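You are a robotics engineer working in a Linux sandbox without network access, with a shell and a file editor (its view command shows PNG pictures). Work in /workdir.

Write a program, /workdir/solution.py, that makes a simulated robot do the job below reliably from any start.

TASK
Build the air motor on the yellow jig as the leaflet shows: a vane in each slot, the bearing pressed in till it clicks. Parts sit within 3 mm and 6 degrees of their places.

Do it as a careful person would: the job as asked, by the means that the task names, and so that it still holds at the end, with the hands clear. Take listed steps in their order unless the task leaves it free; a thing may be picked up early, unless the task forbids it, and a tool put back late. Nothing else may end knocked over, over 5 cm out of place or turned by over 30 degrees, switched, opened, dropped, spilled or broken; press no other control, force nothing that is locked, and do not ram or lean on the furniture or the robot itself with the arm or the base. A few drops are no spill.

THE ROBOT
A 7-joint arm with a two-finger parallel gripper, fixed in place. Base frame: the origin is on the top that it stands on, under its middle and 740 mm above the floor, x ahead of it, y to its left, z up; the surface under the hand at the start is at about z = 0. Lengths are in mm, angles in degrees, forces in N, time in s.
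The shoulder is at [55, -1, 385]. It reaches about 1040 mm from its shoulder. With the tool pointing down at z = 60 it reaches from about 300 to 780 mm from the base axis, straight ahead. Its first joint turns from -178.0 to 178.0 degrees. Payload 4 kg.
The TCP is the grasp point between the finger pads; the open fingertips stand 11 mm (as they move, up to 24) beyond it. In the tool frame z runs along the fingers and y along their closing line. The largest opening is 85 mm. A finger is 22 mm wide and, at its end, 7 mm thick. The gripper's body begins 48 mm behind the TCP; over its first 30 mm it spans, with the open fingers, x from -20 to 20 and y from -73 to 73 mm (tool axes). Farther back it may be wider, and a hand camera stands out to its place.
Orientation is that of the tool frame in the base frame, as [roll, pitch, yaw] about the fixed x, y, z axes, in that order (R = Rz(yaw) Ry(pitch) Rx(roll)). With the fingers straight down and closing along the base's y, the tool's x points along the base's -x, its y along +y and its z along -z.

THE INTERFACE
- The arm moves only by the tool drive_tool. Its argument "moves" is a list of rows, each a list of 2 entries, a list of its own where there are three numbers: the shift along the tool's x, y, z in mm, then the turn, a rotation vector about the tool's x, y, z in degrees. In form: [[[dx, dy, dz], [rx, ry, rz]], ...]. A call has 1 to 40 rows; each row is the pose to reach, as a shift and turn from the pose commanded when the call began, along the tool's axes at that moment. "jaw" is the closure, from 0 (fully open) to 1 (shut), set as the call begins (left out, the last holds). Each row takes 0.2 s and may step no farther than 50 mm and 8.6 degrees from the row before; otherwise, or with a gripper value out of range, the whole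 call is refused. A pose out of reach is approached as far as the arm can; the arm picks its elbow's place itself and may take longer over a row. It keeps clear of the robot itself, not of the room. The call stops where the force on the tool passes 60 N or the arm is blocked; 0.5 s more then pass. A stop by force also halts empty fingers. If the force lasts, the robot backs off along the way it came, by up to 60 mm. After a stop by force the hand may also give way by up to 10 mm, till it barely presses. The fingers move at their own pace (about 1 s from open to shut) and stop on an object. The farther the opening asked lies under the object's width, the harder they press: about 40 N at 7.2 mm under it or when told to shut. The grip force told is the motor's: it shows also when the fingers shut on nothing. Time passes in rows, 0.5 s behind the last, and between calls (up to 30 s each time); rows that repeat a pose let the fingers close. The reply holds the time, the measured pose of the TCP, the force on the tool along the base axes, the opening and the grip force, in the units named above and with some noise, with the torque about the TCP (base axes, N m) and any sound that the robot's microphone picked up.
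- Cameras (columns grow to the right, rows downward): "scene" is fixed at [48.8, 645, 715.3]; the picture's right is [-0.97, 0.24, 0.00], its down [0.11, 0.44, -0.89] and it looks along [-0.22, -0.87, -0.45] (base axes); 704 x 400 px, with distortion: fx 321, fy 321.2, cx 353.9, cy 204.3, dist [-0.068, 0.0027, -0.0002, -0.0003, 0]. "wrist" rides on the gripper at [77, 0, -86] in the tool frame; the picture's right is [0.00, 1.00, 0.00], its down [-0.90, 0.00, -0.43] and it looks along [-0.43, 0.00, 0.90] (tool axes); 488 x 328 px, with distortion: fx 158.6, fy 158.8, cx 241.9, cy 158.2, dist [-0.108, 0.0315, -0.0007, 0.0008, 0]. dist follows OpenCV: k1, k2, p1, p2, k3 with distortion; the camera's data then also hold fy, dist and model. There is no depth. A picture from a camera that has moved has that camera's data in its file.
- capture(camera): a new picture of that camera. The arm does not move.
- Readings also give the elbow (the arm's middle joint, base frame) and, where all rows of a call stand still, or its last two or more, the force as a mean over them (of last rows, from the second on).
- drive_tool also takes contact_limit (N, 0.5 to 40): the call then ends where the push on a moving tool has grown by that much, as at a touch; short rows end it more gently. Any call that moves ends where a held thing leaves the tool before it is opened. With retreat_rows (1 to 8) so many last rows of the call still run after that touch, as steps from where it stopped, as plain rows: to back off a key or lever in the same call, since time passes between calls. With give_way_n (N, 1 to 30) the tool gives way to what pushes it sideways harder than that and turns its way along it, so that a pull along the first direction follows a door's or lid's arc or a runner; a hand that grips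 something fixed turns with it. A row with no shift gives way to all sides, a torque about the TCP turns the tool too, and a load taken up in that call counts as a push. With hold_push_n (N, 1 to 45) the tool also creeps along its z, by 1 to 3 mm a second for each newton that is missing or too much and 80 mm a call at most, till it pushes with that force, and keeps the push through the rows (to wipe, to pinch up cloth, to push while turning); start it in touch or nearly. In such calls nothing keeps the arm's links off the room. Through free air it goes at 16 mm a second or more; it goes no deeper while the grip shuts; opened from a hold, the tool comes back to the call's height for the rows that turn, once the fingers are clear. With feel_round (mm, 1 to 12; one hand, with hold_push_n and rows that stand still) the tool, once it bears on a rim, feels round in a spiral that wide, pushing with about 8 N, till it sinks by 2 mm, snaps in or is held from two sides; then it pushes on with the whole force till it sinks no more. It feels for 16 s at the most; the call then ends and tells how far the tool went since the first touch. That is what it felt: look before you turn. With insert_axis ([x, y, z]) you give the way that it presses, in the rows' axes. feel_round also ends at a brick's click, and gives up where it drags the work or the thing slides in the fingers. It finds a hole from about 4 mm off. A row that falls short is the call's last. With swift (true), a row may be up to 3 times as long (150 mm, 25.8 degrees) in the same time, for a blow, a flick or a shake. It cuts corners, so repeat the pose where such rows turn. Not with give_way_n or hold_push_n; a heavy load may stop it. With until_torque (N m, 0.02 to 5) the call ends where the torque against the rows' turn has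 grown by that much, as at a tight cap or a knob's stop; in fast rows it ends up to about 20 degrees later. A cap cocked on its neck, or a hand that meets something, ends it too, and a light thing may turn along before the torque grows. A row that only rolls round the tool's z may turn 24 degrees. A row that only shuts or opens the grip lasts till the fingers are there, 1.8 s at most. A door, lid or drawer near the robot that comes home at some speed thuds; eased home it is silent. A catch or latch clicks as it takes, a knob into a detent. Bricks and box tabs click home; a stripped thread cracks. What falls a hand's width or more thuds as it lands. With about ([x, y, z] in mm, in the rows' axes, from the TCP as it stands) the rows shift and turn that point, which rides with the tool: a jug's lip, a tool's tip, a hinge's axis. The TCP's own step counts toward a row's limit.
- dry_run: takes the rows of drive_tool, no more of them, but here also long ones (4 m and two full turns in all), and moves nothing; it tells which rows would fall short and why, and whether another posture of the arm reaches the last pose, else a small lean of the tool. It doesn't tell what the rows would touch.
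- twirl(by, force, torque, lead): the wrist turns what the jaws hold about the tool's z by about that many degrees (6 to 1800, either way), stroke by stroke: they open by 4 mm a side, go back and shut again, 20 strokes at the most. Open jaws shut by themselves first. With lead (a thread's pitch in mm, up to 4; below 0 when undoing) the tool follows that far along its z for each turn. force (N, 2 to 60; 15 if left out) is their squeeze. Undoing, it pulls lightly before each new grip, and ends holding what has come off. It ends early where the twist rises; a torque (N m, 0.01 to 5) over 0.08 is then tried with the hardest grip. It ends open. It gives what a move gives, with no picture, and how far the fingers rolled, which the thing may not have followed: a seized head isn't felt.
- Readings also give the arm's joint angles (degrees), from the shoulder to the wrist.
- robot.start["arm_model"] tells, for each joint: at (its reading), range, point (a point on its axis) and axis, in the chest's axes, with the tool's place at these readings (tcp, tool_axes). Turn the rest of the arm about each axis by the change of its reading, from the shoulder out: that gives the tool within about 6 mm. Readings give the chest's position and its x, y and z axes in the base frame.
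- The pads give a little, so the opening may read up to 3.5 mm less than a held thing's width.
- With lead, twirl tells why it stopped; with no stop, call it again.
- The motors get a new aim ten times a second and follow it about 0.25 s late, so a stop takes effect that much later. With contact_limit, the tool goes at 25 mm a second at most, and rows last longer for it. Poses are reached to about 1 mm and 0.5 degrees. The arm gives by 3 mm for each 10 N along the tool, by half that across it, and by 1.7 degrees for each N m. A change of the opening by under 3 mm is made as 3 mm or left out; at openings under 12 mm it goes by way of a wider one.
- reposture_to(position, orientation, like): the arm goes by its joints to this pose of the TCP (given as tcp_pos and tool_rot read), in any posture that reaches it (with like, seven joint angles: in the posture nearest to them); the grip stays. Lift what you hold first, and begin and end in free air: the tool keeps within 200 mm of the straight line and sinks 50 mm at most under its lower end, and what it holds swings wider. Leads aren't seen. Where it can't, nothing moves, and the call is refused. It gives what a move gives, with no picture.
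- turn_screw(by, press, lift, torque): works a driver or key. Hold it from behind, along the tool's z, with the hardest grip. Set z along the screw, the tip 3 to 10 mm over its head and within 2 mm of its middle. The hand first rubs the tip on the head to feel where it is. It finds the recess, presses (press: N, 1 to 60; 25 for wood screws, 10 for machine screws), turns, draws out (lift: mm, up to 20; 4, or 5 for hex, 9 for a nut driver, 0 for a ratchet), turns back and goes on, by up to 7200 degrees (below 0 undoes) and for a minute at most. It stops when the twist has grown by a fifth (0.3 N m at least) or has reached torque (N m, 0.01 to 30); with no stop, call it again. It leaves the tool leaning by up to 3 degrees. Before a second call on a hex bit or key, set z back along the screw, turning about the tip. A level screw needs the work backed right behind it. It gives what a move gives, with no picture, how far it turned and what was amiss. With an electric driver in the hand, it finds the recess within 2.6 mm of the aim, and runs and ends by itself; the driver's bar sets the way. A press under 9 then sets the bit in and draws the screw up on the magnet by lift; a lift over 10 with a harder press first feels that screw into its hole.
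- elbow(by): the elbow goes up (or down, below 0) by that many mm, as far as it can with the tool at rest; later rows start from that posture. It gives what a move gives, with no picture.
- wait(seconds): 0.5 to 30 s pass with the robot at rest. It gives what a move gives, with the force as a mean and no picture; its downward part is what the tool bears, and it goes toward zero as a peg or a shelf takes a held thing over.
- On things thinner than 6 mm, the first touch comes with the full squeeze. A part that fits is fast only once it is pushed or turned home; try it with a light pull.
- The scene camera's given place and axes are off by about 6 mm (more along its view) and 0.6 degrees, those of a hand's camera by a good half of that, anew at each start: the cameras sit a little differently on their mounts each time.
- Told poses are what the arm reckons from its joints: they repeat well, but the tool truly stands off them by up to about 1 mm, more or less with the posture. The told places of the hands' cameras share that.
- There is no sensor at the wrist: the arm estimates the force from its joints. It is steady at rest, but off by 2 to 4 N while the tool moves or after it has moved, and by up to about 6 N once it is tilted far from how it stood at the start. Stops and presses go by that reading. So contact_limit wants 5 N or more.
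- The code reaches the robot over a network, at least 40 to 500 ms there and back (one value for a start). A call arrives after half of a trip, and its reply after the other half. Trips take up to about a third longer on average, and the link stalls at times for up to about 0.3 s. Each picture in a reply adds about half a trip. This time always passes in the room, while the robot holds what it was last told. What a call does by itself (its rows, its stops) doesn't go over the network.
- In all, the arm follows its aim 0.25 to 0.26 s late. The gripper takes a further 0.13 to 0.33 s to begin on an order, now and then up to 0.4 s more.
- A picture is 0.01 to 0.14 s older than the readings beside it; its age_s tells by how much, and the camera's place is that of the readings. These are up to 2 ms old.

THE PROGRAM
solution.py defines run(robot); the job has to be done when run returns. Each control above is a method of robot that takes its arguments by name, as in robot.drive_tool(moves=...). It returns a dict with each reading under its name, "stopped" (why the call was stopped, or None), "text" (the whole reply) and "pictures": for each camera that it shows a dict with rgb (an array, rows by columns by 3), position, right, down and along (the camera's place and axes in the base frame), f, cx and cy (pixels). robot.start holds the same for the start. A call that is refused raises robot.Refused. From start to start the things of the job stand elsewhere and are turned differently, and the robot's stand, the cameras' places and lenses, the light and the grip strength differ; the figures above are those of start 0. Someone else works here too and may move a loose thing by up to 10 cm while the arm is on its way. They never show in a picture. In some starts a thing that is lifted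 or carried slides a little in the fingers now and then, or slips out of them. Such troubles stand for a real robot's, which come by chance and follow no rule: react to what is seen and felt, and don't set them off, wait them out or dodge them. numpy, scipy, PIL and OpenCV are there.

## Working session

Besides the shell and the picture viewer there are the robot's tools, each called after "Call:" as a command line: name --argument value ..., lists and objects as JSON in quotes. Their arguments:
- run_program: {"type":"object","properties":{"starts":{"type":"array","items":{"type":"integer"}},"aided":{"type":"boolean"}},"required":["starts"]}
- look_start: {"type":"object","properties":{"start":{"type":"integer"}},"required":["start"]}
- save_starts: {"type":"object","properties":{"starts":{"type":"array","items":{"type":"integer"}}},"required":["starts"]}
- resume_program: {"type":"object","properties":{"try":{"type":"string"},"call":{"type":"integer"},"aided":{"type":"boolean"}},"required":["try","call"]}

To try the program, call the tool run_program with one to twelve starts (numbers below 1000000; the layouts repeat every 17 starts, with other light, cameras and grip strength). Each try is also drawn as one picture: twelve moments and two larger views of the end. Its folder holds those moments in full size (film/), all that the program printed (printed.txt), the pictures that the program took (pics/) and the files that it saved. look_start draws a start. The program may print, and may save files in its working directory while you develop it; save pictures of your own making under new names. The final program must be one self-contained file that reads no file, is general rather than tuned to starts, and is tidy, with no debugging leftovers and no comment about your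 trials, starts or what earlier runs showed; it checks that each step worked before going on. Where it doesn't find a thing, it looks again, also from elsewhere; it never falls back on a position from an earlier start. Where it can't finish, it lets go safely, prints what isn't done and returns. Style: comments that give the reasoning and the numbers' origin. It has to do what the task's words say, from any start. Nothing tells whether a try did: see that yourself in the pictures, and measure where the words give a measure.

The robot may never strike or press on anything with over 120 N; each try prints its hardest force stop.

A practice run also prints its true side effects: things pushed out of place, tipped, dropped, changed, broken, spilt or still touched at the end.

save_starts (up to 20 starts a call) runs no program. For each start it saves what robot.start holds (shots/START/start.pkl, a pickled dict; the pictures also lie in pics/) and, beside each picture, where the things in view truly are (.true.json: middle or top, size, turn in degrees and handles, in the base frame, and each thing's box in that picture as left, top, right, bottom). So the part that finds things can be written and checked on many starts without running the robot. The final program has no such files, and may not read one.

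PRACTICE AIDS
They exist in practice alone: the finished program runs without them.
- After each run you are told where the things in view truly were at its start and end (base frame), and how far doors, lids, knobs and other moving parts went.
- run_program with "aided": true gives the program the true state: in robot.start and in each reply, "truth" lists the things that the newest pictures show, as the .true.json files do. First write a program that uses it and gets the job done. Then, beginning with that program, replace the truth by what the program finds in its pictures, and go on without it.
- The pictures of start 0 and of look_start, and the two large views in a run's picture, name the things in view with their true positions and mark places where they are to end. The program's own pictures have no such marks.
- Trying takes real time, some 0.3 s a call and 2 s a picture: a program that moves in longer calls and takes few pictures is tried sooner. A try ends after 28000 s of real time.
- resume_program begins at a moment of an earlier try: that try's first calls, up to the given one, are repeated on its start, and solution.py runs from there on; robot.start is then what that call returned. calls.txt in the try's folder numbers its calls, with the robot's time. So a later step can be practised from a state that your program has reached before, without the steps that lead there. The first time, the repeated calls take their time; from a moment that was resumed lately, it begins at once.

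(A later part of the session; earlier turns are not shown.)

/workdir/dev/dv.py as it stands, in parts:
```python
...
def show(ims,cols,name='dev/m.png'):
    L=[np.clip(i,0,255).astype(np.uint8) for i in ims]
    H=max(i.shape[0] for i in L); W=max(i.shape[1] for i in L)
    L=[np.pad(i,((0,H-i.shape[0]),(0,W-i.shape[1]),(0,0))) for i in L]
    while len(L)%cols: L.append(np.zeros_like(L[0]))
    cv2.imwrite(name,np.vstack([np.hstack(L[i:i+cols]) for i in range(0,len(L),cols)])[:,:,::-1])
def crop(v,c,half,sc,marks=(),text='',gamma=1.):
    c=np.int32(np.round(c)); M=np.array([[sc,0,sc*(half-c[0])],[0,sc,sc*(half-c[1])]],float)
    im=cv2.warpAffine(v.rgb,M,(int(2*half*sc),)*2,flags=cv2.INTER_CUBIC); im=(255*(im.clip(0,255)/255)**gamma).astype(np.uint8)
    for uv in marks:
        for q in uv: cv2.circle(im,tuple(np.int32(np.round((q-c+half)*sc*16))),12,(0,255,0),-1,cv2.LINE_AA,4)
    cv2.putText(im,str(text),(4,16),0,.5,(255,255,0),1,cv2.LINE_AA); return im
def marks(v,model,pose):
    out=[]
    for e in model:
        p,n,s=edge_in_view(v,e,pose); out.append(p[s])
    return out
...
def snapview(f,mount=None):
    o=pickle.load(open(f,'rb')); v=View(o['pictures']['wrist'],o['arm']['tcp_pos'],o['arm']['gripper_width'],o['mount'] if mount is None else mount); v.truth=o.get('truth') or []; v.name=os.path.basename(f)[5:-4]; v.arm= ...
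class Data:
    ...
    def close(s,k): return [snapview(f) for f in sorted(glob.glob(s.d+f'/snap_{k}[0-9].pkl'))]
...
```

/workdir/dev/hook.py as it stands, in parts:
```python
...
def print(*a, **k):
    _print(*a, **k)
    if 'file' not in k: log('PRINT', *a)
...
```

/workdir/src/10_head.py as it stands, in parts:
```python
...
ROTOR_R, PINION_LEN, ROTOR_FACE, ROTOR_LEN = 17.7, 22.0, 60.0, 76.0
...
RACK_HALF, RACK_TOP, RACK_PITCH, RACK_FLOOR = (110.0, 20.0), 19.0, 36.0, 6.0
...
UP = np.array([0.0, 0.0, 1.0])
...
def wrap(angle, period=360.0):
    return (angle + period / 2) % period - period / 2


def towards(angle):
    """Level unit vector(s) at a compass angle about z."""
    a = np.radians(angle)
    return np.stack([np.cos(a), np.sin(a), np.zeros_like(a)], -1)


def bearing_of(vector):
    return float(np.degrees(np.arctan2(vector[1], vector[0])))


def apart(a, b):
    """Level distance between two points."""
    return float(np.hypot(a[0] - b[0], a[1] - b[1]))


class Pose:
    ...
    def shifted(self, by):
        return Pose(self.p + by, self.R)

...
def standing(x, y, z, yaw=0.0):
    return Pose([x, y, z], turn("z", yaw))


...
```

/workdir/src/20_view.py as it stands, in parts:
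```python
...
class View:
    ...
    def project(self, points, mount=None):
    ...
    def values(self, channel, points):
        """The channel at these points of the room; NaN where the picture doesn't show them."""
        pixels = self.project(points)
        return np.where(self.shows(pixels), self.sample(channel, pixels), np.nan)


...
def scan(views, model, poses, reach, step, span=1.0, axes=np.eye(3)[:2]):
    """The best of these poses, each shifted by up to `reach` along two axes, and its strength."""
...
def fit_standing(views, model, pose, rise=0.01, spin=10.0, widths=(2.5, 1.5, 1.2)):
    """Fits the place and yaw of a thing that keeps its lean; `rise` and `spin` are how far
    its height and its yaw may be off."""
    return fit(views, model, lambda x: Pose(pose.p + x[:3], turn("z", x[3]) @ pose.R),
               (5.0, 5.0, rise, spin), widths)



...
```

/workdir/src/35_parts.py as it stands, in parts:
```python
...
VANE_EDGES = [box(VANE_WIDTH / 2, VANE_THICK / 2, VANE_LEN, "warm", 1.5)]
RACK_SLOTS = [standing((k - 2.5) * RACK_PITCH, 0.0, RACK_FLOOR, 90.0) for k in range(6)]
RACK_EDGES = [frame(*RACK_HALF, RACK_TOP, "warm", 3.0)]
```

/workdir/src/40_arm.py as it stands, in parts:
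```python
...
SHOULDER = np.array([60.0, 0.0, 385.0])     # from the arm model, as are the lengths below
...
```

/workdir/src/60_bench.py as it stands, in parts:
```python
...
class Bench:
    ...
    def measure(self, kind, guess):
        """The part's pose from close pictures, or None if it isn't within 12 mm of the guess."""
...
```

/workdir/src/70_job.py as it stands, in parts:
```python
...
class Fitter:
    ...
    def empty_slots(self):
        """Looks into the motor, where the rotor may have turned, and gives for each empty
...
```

```bash
cd /workdir && cat dev/e8.py; cat runs/020_start4/log.txt | tail -40; ls runs/020_start4 runs/020_start4/film; cat dev/t16.py dev/t17.py dev/t18.py
```

```text
def vanes(v, R):
    C=R.inverse()
    return sorted((round(bearing_of(C(t['centre'])))%360,round(apart(t['centre'],R.p),1),t['centre'][2],t['tilt']) for t in v.truth if t['name']=='fibre vane' and apart(t['centre'],R.p)<60)
def run(robot):
    a = Arm(robot); f = Fitter(a); b = f.bench; f.fit_part(ROTOR); rack = b.locate('rack'); J = b.jig
    h0 = bearing_of(J.p-SHOULDER)+180
    for k,(yaw,depth) in enumerate([(0,5),(60,5),(120,8),(180,8),(240,5),(300,5)]):
        R = b.built[ROTOR]
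        pose = rack @ RACK_SLOTS[k]
        slot = min((R @ standing(*(13*towards(y)), y) for y in range(0,360,60)), key=lambda s: abs(wrap(s.yaw-J.yaw-yaw))).at_height(43+depth if yaw<200 else 56+depth)
        opts = [(strain(pose@g)+strain(s@g), g, s) for s,off in ((slot,6.5),(slot@standing(0,0,0,180),-6.5)) for h in (0,180) for g in [hand([off,0,38-depth+tip_reach(3)],h)]]
        c, G, goal = min(opts, key=lambda o:o[0])
        if not np.isfinite(c): continue
        g = pose @ G
        a.load = np.zeros((0,3)); a.travel(a.raised(g), jaw=closure(16)); a.lower(g); a.jaws(0); w = a.opening
        held = a.pose.inverse() @ pose; held = held.shifted([0,-held(19*UP)[1],0]); a.load = held(corners((-5,-5,0),(5,5,38)))
        t = goal @ held.inverse(); a.travel(a.raised(t)); v = a.look(f'hover{k}'); v.meta('vane', a.pose @ held); log('  ', truth(v, VANE, a.pose @ held))
        for dx in ((0,0),(.7,.8),(.7,-.8),(0,1.6),(0,-1.6)):
            tt = t.shifted(slot.R[:,:2] @ dx); a.move(tt.at_height(a.aim.p[2])); left = a.lower(tt)
            if left < 3: break
            log('   left', left); a.lift(3)
        e = slot.inverse() @ a.pose @ held
        log(k, (yaw,depth), 'dx', dx, 'left %.1f' % left, 'err rad/tang/z', e.p, 'F', slot.R.T @ a.reply['wrist_force'], 'w', w, a.opening, a.reply['grasp_force'])
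        a.jaws(13); a.load = np.zeros((0,3)); a.lift(25); a.travel(hand(J([0,0,125]), h0), jaw=0); v = a.look(f'm{k}'); log('  ->', vanes(v, J), [t['yaw'] for t in v.truth if t['name']=='slotted rotor'])
        f.empty_slots()
    a.jaws(0); log('empty', a.opening, a.reply['grasp_force'])
[8] jig [ 487.9 -148.8    0. ] 135.0 mount [-0.   1.   3.6 -0.1 -0.   0.4] share 0.92
[16] survey {'rotor': [0.86, 0.59], 'cylinder': [0.84, 0.49], 'end plate': [0.87, 0.47], 'bearing': [0.63, 0.31], 'vane': [0.44, 0.35], 'rack': [0.77, 0.43], 'block': [0.83, 0.57]}
[18] measure rotor [402.7 -97.3  -0. ] 34.9 share 0.77  | true-est [0.3 0.3 0. ] yaw 0 tilt 0
[18] plan rotor cost 0.4 w 35.4 56 [(6, 0, 49), (49, 0, 11)]
[18] take: left -0.5 err [ 0.4 -0.3 -0.5] F [0.7, 0.8, 1.9]
[18]   shut 36.0
[19]   hold first share 0.60 shift [ 0.2  0.8 -0. ] turn [-0.   0.   0.4] | true-est [0.3 0.3 0. ] yaw 0 tilt 0
[20]   hold hover share 0.50 shift [ 0.8 -1.1 -0.5] turn [0.5 0.3 0.3] | true-est [-0.3  0.8 -0.7] yaw -0 tilt 0
[20] set_in rotor 0 left 0.1 err [ 0.1 -0. ] F [0.0, 0.2, 5.1]
[22] measure rotor [ 487.7 -148.9   19.7] 15.6 share 0.75  | true-est [0.3 0.9 0.3] yaw -1 tilt 0
[24] measure rack [ 530.3 -357.3    0. ] 111.7 share 0.98
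[25]    | true-est [ 0.5  0.  -0.5] yaw 0 tilt 1
[25] 0 (0, 5) dx (0, 0) left -0.7 err rad/tang/z [-0.   0.  -0.7] F [1.6 2.2 1.7] w 3.2 3.2 33.9
[26]   -> [(0, 12.9, 61.0, 0)] [75.0]
[28] motor [-0.1  0.4 20. ] yaw -0.6 share 0.70 [-0.2  0.1  0.1  0.3 -0.   0.5]
[29]    | true-est [0.2 0.2 0.2] yaw -0 tilt 0
[29] 1 (60, 5) dx (0, 0) left -0.5 err rad/tang/z [ 0.   0.1 -0.5] F [-0.3 -0.4  2.2] w 3.2 3.2 33.7
[30]   -> [(0, 12.9, 61.0, 0), (61, 13.6, 61.0, 0)] [75.0]
[32] motor [ 0.5 -0.5 20. ] yaw -1.4 share 0.55 [ 0.5 -0.1  0.1  0.2 -0.   0.5]
[33]    | true-est [0.  0.1 0.1] yaw 0 tilt 1
[33] 2 (120, 8) dx (0, 0) left -0.4 err rad/tang/z [-0.1 -0.5 -0.4] F [ 0.2 -1.   2.1] w 3.2 3.2 34.6
[34]   -> [(0, 12.9, 61.0, 0), (61, 13.6, 61.0, 0)] [74.0]
[36] motor [-0.3  0.8 20. ] yaw -0.0 share 0.66 [ 0.5  0.1  0.1  0.2 -0.1  0.5]
[37]    | true-est [-0.2  0.8  0.1] yaw -0 tilt 1
[37] 3 (180, 8) dx (0, 0) left 0.1 err rad/tang/z [0.  0.1 0.1] F [-0.3 -0.4  2.8] w 3.2 3.2 33.8
[37]   HEARD thud t 201.9
[38]   -> [(0, 12.9, 61.0, 0), (61, 13.6, 61.0, 0)] [75.0]
[40] motor [-0.4  0.7 20. ] yaw 0.9 share 0.61 [ 0.5  0.1  0.1  0.3 -0.1  0.5]
[40]   HEARD thud, thud t 222.4
[40]   short: [ 2.5 64.6  0.4] stopped in row 8: the held thing left the tool; the commanded pose is now the measured one [-19.6, 40.2, 11.0, 98.7, -10.6, 41.9, 54.1] thud, thud
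runs/020_start4:
calls.txt
film
film.png
log.txt
pics
printed.txt
snap_001_measure_jig-__init__.pkl
snap_002_measure_jig-__init__.pkl
snap_003_measure_jig-__init__.pkl
snap_004_measure_jig-__init__.pkl
snap_005_measure_jig-__init__.pkl
snap_006_measure_jig-__init__.pkl
snap_007_measure_jig-__init__.pkl
snap_008_measure_jig-__init__.pkl
snap_009_look_down_on-survey.pkl
snap_010_look_down_on-survey.pkl
snap_011_look_down_on-survey.pkl
snap_012_look_down_on-survey.pkl
snap_013_look_down_on-survey.pkl
snap_014_look_down_on-survey.pkl
snap_015_look_down_on-survey.pkl
snap_016_look_down_on-survey.pkl
snap_017_views_of-measure.pkl
snap_018_views_of-measure.pkl
snap_019_look_at_hold-take.pkl
snap_020_look_at_hold-set_in.pkl
snap_021_views_of-measure.pkl
snap_022_views_of-measure.pkl
snap_023_views_of-measure.pkl
snap_024_views_of-measure.pkl
snap_027_views_of-empty_slots.pkl
snap_028_views_of-empty_slots.pkl
snap_031_views_of-empty_slots.pkl
snap_032_views_of-empty_slots.pkl
snap_035_views_of-empty_slots.pkl
snap_036_views_of-empty_slots.pkl
snap_039_views_of-empty_slots.pkl
snap_040_views_of-empty_slots.pkl
snap_hover0.pkl
snap_hover1.pkl
snap_hover2.pkl
snap_hover3.pkl
snap_m0.pkl
snap_m1.pkl
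snap_m2.pkl
snap_m3.pkl
solution.py

runs/020_start4/film:
00_0s.png
01_18s.png
02_30s.png
03_48s.png
04_67s.png
05_88s.png
06_101s.png
07_126s.png
08_143s.png
09_172s.png
10_196s.png
11_222s.png
exec(open('dev/dv.py').read())
class A:
    load=np.zeros((0,3)); raised=Arm.raised
for n in range(17):
    d=Data(n); b=Bench.__new__(Bench); b.arm=A(); b.jig=d.jig; b.built={}; b.racked=list(range(6))
    P=lambda k,z=None: standing(*d.T[NAME[k]]['centre'][:2],max(d.T[NAME[k]]['foot_top_z'][0],0),d.T[NAME[k]]['yaw'])
    b.guesses={ROTOR:[P('R')],CYLINDER:[P('C')],PLATE:[P('E')],BEARING:[P('B')],'rack':[P('V')],'block':[P('K')]}
    if n==9: b.guesses[ROTOR]=[lying(np.array([590,-279,17.7])-38*towards(-34),-34,10)]
    L=d.T['leaflet']; b.leaflet=standing(*L['centre'][:2],0,L['yaw'])@Pose([0,-96,0])
    f=Fitter.__new__(Fitter); f.bench=b
    o=f'{n:2d} '; t0=time.time()
    def log(*a):
        global o; o+=f'{a[1][:3]} {a[2][5:]} w{a[4]:.0f} {a[6]} '.replace('np.float64','').replace('(','').replace(')','').replace(', ','/')
    def go(kind,pose,goals):
        global o,log
        s=b.solids(without=pose); r=plan(kind,pose,goals,s)
        if not r:
            o+='DETOUR '; l=log; log=lambda *a:0
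            G=[q for q in f.resting_poses(kind,pose) if plan(kind,q,goals,s)]; log=l
            r=plan(kind,pose,G,s); o+=f'({len(G)}) ' if r else 'NONE '
        return r
    for kind in (ROTOR,CYLINDER,VANE,PLATE,BEARING):
        if kind is VANE:
            slots=[b.jig@standing(*(13*towards(a)+71*UP),a) for a in range(0,360,60)]
            for k in sorted(range(6),key=lambda k:apart((P('V')@RACK_SLOTS[k]).p,SHOULDER)):
                b.racked.remove(k); l=log
                if len(slots)>1: log=lambda *a:0
                r=go(VANE,P('V')@RACK_SLOTS[k],[s@standing(0,0,0,y) for s in slots for y in (0,180)]); log=l
                slots=[s for s in slots if apart(s.p,r[1].p)>1]
            continue
        go(kind,b.guesses[kind][0],[b.jig@standing(0,0,kind.release,y) for y in range(0,360,kind.period)])
        b.built[kind]=b.jig.at_height(kind.home)
    print(o,f'{time.time()-t0:.1f}s')
exec(open('dev/dv.py').read())
d=sys.argv[1]; ims=[]
for f in sorted(glob.glob(d+'/snap_*look_at_hold*.pkl')):
    o=pickle.load(open(f,'rb'))
    if o['meta'][0]!='vane': continue
    v=snapview(f); p=Pose(*o['meta'][1:])
    ims.append(crop(v,v.project(p([0,0,20])),26,4.4,marks(v,VANE_EDGES,p) if len(sys.argv)>2 else (),v.name[:3],.7))
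for f in sorted(glob.glob(d+'/snap_*empty_slots*.pkl'))[-12:]:
    v=snapview(f); ims.append(crop(v,v.project(np.array([452.5,-254.3,80])),32,3.57,(),v.name[:3]))
show(ims,6)
exec(open('dev/dv.py').read())
d=sys.argv[1]
for f in sorted(glob.glob(d+'/snap_*.pkl')):
    o=pickle.load(open(f,'rb')); T=o.get('truth') or []
    R=[t for t in T if t['name']=='motor cylinder']
    if not R: continue
    C=standing(*R[0]['centre'],R[0]['yaw']).inverse()
    L=[(round(bearing_of(C(t['centre']))),round(apart(t['centre'],R[0]['centre']),1),t['centre'][2],t['tilt']) for t in T if t['name']=='fibre vane' and apart(t['centre'],R[0]['centre'])<30]
    if L: print(os.path.basename(f)[5:30],sorted(L))
```

View /workdir/start0/pics/000_scene.png

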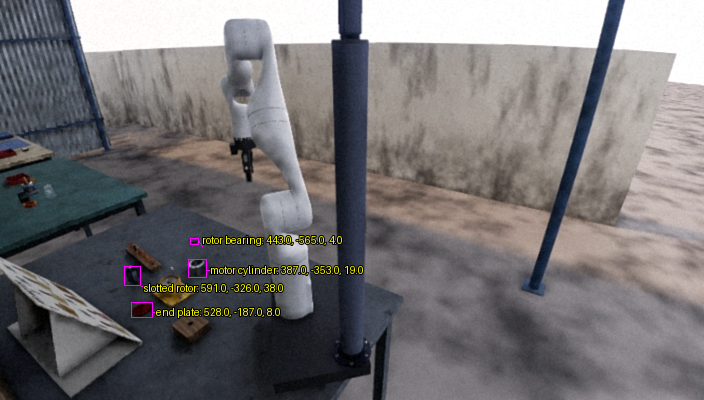

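```bash
cd /workdir && cat > dev/t20.py <<'EOF'
exec(open('dev/dv.py').read())
d='runs/015_start0'; ims=[]
for f in sorted(glob.glob(d+'/snap_*empty_slots*.pkl'))[:14]:
    v=snapview(f); ims.append(crop(v,v.project(np.array([452.5,-254.3,80])),30,3.5,(),v.name[:3]))
show(ims[2:],6)
for n in range(17):
    D=Data(n); T=D.T['vane rack']; r=standing(*T['centre'][:2],0,T['yaw'])
    print(n,[round(apart((r@s).p,SHOULDER)) for s in RACK_SLOTS], 'ang',round(wrap(r.yaw-bearing_of(r.p-SHOULDER),180)), 'jig',round(apart(D.jig.p,SHOULDER)))
EOF
python3 dev/t20.py; python3 dev/t18.py runs/015_start0 | tail -3
```

```text
0 [637, 673, 708, 744, 780, 815] ang -8 jig 468
1 [610, 645, 679, 714, 749, 784] ang 15 jig 433
2 [515, 549, 584, 619, 654, 689] ang -15 jig 370
3 [650, 683, 717, 751, 785, 819] ang -20 jig 457
4 [515, 545, 575, 606, 637, 669] ang -31 jig 453
5 [614, 647, 681, 715, 750, 784] ang 18 jig 468
6 [444, 480, 516, 552, 588, 624] ang -2 jig 365
7 [633, 667, 701, 736, 770, 805] ang 17 jig 467
8 [484, 520, 555, 591, 627, 662] ang -7 jig 371
9 [616, 647, 678, 710, 742, 775] ang 27 jig 480
10 [402, 435, 468, 501, 535, 569] ang 22 jig 386
11 [530, 566, 602, 638, 674, 710] ang 1 jig 392
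12 [595, 631, 666, 702, 738, 774] ang 5 jig 418
13 [493, 528, 564, 600, 635, 671] ang 7 jig 453
14 [440, 472, 505, 538, 571, 605] ang -23 jig 433
15 [453, 489, 525, 561, 597, 633] ang 0 jig 408
16 [605, 641, 676, 712, 747, 783] ang -9 jig 498
072_views_of-measure.pkl [(-121, 12.4, 61.0, 0), (-58, 13.3, 61.0, 0), (3, 13.5, 61.0, 0), (58, 18.4, 61.0, 0), (119, 17.7, 61.0, 0), (174, 12.8, 61.0, 0)]
073_look_at_hold-take.pkl [(58, 18.4, 61.0, 0), (174, 12.8, 61.0, 0)]
074_look_at_hold-set_in.p [(58, 18.4, 61.0, 0), (119, 17.7, 61.0, 0)]
```

View /workdir/dev/m.png

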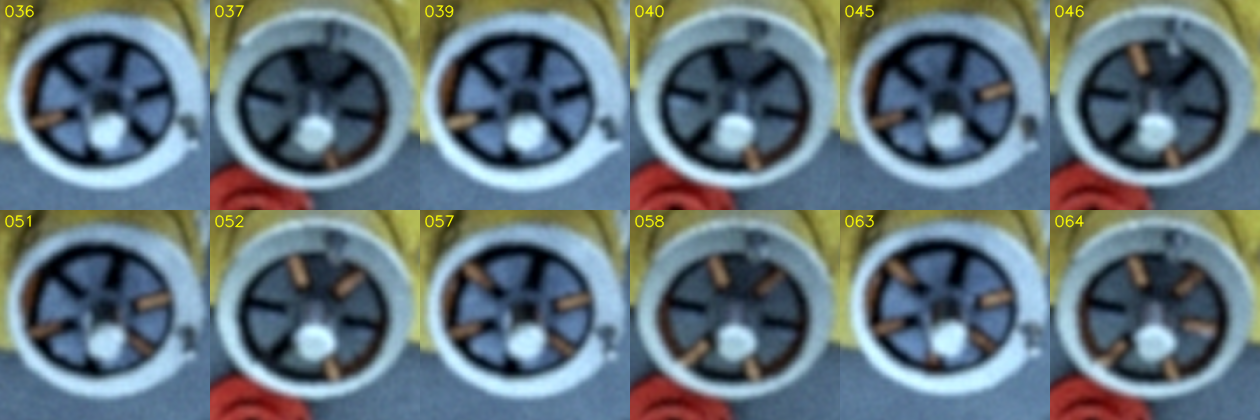

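```bash
cd /workdir && cat > dev/t21.py <<'EOF'
exec(open('dev/dv.py').read())
# rack: presence features
ims=[]
for n in range(17):
    D=Data(n); T=D.T['vane rack']; r=standing(*T['centre'][:2],0,T['yaw']); V=D.close('V')
    if not V: continue
    r,sh=fit_standing(V,RACK_EDGES,scan(V,RACK_EDGES,[r],4,1)[0])
    out=[]
    for s in RACK_SLOTS:
        out.append(scan(V,VANE_EDGES,[r@s],1.5,0.75)[1])
    emp=[scan(V,VANE_EDGES,[r@s.shifted([18,0,0])],1.5,0.75)[1] for s in RACK_SLOTS[:5]]
    print(n,len(V),np.round(out,1),np.round(emp,1))
    if n in (0,4,9): ims+= [crop(v,v.project(r([0,0,25])),105,2,sum((marks(v,VANE_EDGES,r@s) for s in RACK_SLOTS[::2]),[]),n) for v in V[:2]]
show(ims,3)
EOF
python3 dev/t21.py
```

```text
0 4 [2.1 1.7 2.2 3.9 4.4 3.3] [1.1 0.1 1.7 1.7 1.4]
1 4 [1.  1.3 2.5 3.7 4.4 4.2] [0.  0.1 1.5 1.1 1.5]
2 4 [2.6 2.8 2.7 3.4 4.1 3.4] [1.  0.2 1.2 1.1 1.2]
3 4 [2.2 2.3 3.  3.7 4.7 4.4] [0.1 0.1 1.2 1.1 1. ]
4 4 [3.6 3.1 3.  3.3 3.3 3.9] [0.7 0.1 0.6 0.9 1.3]
5 4 [1.3 1.7 2.5 4.  3.5 4.6] [1.5 0.3 1.9 1.4 1.7]
6 4 [1.  1.3 2.3 3.8 3.7 2.5] [0.3 0.1 1.5 1.3 1.2]
7 4 [1.9 2.  3.  3.9 3.8 3.9] [0.4 0.  1.2 1.  1.2]
8 4 [2.6 2.5 2.1 4.1 4.4 3.6] [ 1.2 -0.1  1.6  1.6  1.2]
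9 4 [0.4 1.6 2.9 3.2 4.4 4.3] [0.3 0.3 1.4 1.4 1.4]
10 4 [1.2 1.5 2.3 2.9 4.2 4.3] [-0.1  0.2  1.4  1.3  1.5]
11 4 [1.3 1.6 1.9 3.5 3.4 3.2] [ 0.3 -0.   1.5  1.2  0.9]
12 4 [1.  0.7 1.5 3.6 3.5 3.1] [ 0.2 -0.3  1.6  1.2  1.2]
13 4 [1.5 2.  1.8 3.6 4.3 3.9] [ 0.2 -0.2  1.4  1.   1.1]
14 4 [3.  3.1 2.6 3.5 4.  3.2] [ 0.6 -0.   0.9  1.   1.2]
15 4 [2.3 2.4 3.  4.  4.2 4. ] [1.2 0.6 1.9 1.4 1.2]
16 4 [2.3 2.4 2.7 4.  4.4 4.2] [ 1.5 -0.1  1.7  1.3  1.4]
```

View /workdir/dev/m.png

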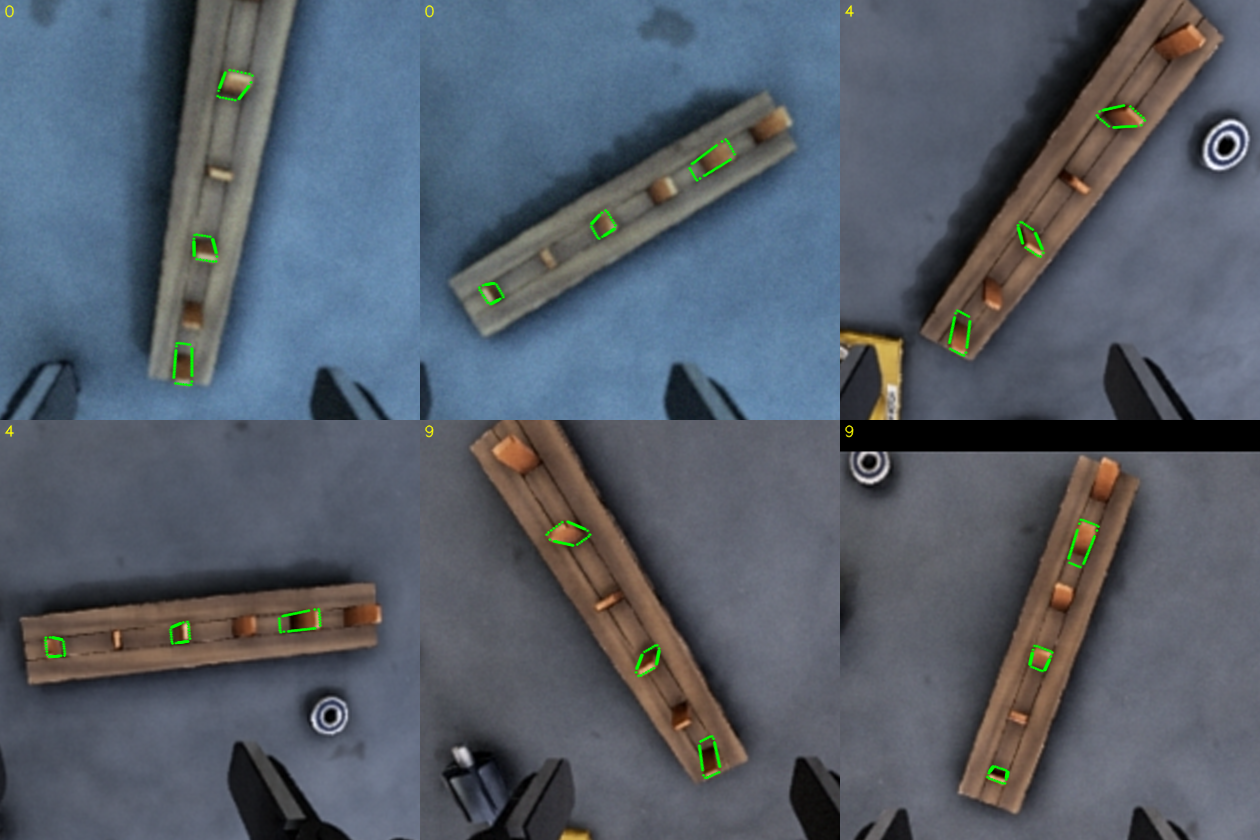

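```bash
cd /workdir && cat > dev/t21.py <<'EOF'
exec(open('dev/dv.py').read())
def feat(V,r,s):
    pts=np.array([[x,0,z] for x in (-2.5,0,2.5) for z in (26,29,32,35,37)])
    wood=np.array([[x,y,RACK_TOP] for x in range(-90,91,10) for y in (-14,14)])
    f=[]
    for v in V:
        red=lambda p: v.values('red',p)/(v.values('r',p)+10)
        f.append(np.nanmean(red((r@s)(pts)))-np.nanmedian(red(r(wood))))
    return np.nanmean(f)
for n in range(17):
    D=Data(n); T=D.T['vane rack']; r=standing(*T['centre'][:2],0,T['yaw']); V=D.close('V')[:2]
    r,sh=fit_standing(V,RACK_EDGES,scan(V,RACK_EDGES,[r],4,1)[0])
    print(n,np.round([feat(V,r,s) for s in RACK_SLOTS],2))
F=sorted(glob.glob('runs/015_start0/snap_*views_of-measure.pkl')); D=Data(0); T=D.T['vane rack']; r0=standing(*T['centre'][:2],0,T['yaw'])
for a,b in zip(F[::2],F[1::2]):
    V=[snapview(a),snapview(b)]
    r,sh=fit_standing(V,RACK_EDGES,scan(V,RACK_EDGES,[r0],4,1)[0])
    if sh>.8 and V[0].name>'025': print(V[0].name[:3],round(sh,2),np.round([feat(V,r,s) for s in RACK_SLOTS],2))
# motor
def mfeat(V,R,yaw):
    f=[]
    for v in V:
        pts=R(ROTOR_FACE*UP)+np.outer(np.linspace(13,16.5,5),towards(yaw))
        rim=R(ROTOR_FACE*UP)+25*towards(np.arange(0,360,10.))
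        k=np.nanmedian(v.values('r',rim)/v.values('b',rim)); L=np.nanmedian(v.values('r',rim))
        f.append(np.nanmean(v.values('r',pts)-k*v.values('b',pts))/L)
    return np.round(np.nanmax(f),2)
F=sorted(glob.glob('runs/015_start0/snap_*empty_slots.pkl'))
for a,b in zip(F[::2],F[1::2]):
    V=[snapview(a),snapview(b)]; t=[t for t in V[0].truth if t['name']=='slotted rotor'][0]; R=standing(452.5,-254.3,20,t['yaw'])
    print(V[0].name[:3],np.array([mfeat(V,R,R.yaw+60*k) for k in range(6)]))
EOF
python3 dev/t21.py 2>&1 | grep -v Warn
```

```text
  f.append(np.nanmean(red((r@s)(pts)))-np.nanmedian(red(r(wood))))
  return np.nanmean(f)
0 [0.11 0.13 0.13 0.09 0.13 0.14]
1 [0.16 0.13 0.12 0.12 0.13 0.13]
2 [0.15 0.11 0.11 0.09 0.14 0.16]
3 [0.18 0.1  0.14 0.09 0.15 0.16]
4 [0.17 0.1  0.09 0.15 0.17 0.19]
5 [0.18 0.12 0.15 0.08 0.13 0.12]
6 [0.11 0.12 0.1  0.06 0.13 0.15]
7 [0.13 0.15 0.1  0.09 0.13 0.15]
8 [0.15 0.15 0.12 0.15 0.15 0.19]
9 [0.15 0.13 0.11 0.1  0.13 0.15]
10 [0.17 0.13 0.14 0.13 0.16 0.16]
11 [0.16 0.09 0.12 0.12 0.13 0.19]
12 [0.1  0.11 0.11 0.11 0.15 0.16]
13 [0.14 0.12 0.11 0.12 0.15 0.17]
14 [0.15 0.1  0.12 0.14 0.17 0.19]
15 [0.13 0.09 0.12 0.14 0.12 0.17]
16 [0.21 0.15 0.15 0.11 0.16 0.19]
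032 0.93 [0.12 0.08 0.12 0.11 0.15 0.11]
038 0.98 [ nan  nan 0.18 0.15 0.15 0.03]
042 0.94 [-0.03  0.06  0.14  0.13  0.15  0.06]
048 0.95 [-0.02 -0.02  0.05  0.13  0.15  0.12]
054 0.94 [-0.02 -0.01  0.01  0.06  0.15  0.06]
060 0.98 [-0.02 -0.01  0.    0.    0.07  0.07]
066 0.95 [-0.07 -0.01  0.    0.    0.01   nan]
076 0.91 [ 0.01  0.01  0.   -0.    0.   -0.21]
030 [-0.05 -0.08 -0.07 -0.08 -0.03 -0.04]
036 [-0.04  0.23 -0.06 -0.05 -0.04 -0.06]
039 [-0.06  0.24 -0.06 -0.06 -0.05 -0.03]
045 [-0.06  0.25 -0.05 -0.08  0.41 -0.07]
051 [-0.05  0.25 -0.05  0.3   0.43 -0.05]
057 [ 0.37  0.25 -0.06  0.24  0.42 -0.05]
063 [ 0.32  0.22  0.28  0.25  0.37 -0.04]
069 [0.25 0.23 0.29 0.26 0.4  0.34]
```

```bash
cd /workdir && sed -i 's/    return np.nanmean(f)/    return np.nanmax(f)/; s/for z in (26,29,32,35,37)/for z in (28,31,34,36)/' dev/t21.py && python3 -W ignore dev/t21.py 2>&1 | head -25
```

```text
0 [0.16 0.17 0.15 0.14 0.16 0.14]
1 [0.22 0.18 0.13 0.15 0.15 0.15]
2 [0.19 0.17 0.11 0.14 0.17 0.18]
3 [0.21 0.2  0.17 0.16 0.17 0.18]
4 [0.18 0.17 0.12 0.19 0.19 0.21]
5 [0.22 0.21 0.16 0.14 0.17 0.16]
6 [0.19 0.18 0.09 0.13 0.16 0.16]
7 [0.17 0.17 0.09 0.14 0.15 0.17]
8 [0.18 0.18 0.13 0.18 0.17 0.2 ]
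9 [0.22 0.19 0.12 0.13 0.14 0.15]
10 [0.24 0.17 0.14 0.18 0.19 0.17]
11 [0.17 0.14 0.12 0.16 0.17 0.19]
12 [0.16 0.16 0.11 0.17 0.16 0.17]
13 [0.2  0.16 0.11 0.15 0.17 0.18]
14 [0.17 0.17 0.12 0.17 0.19 0.22]
15 [0.19 0.14 0.14 0.17 0.17 0.19]
16 [0.21 0.21 0.19 0.17 0.18 0.2 ]
032 0.93 [0.12 0.08 0.16 0.12 0.16 0.17]
038 0.98 [ nan  nan 0.19 0.17 0.16 0.03]
042 0.94 [-0.03  0.05  0.17  0.14  0.16  0.06]
048 0.95 [-0.02 -0.02  0.09  0.14  0.16  0.17]
054 0.94 [-0.02 -0.01  0.01  0.12  0.15  0.06]
060 0.98 [-0.02 -0.01  0.01  0.    0.14  0.07]
066 0.95 [-0.01 -0.01  0.01  0.    0.01   nan]
076 0.91 [ 0.01  0.01  0.   -0.    0.   -0.22]
```

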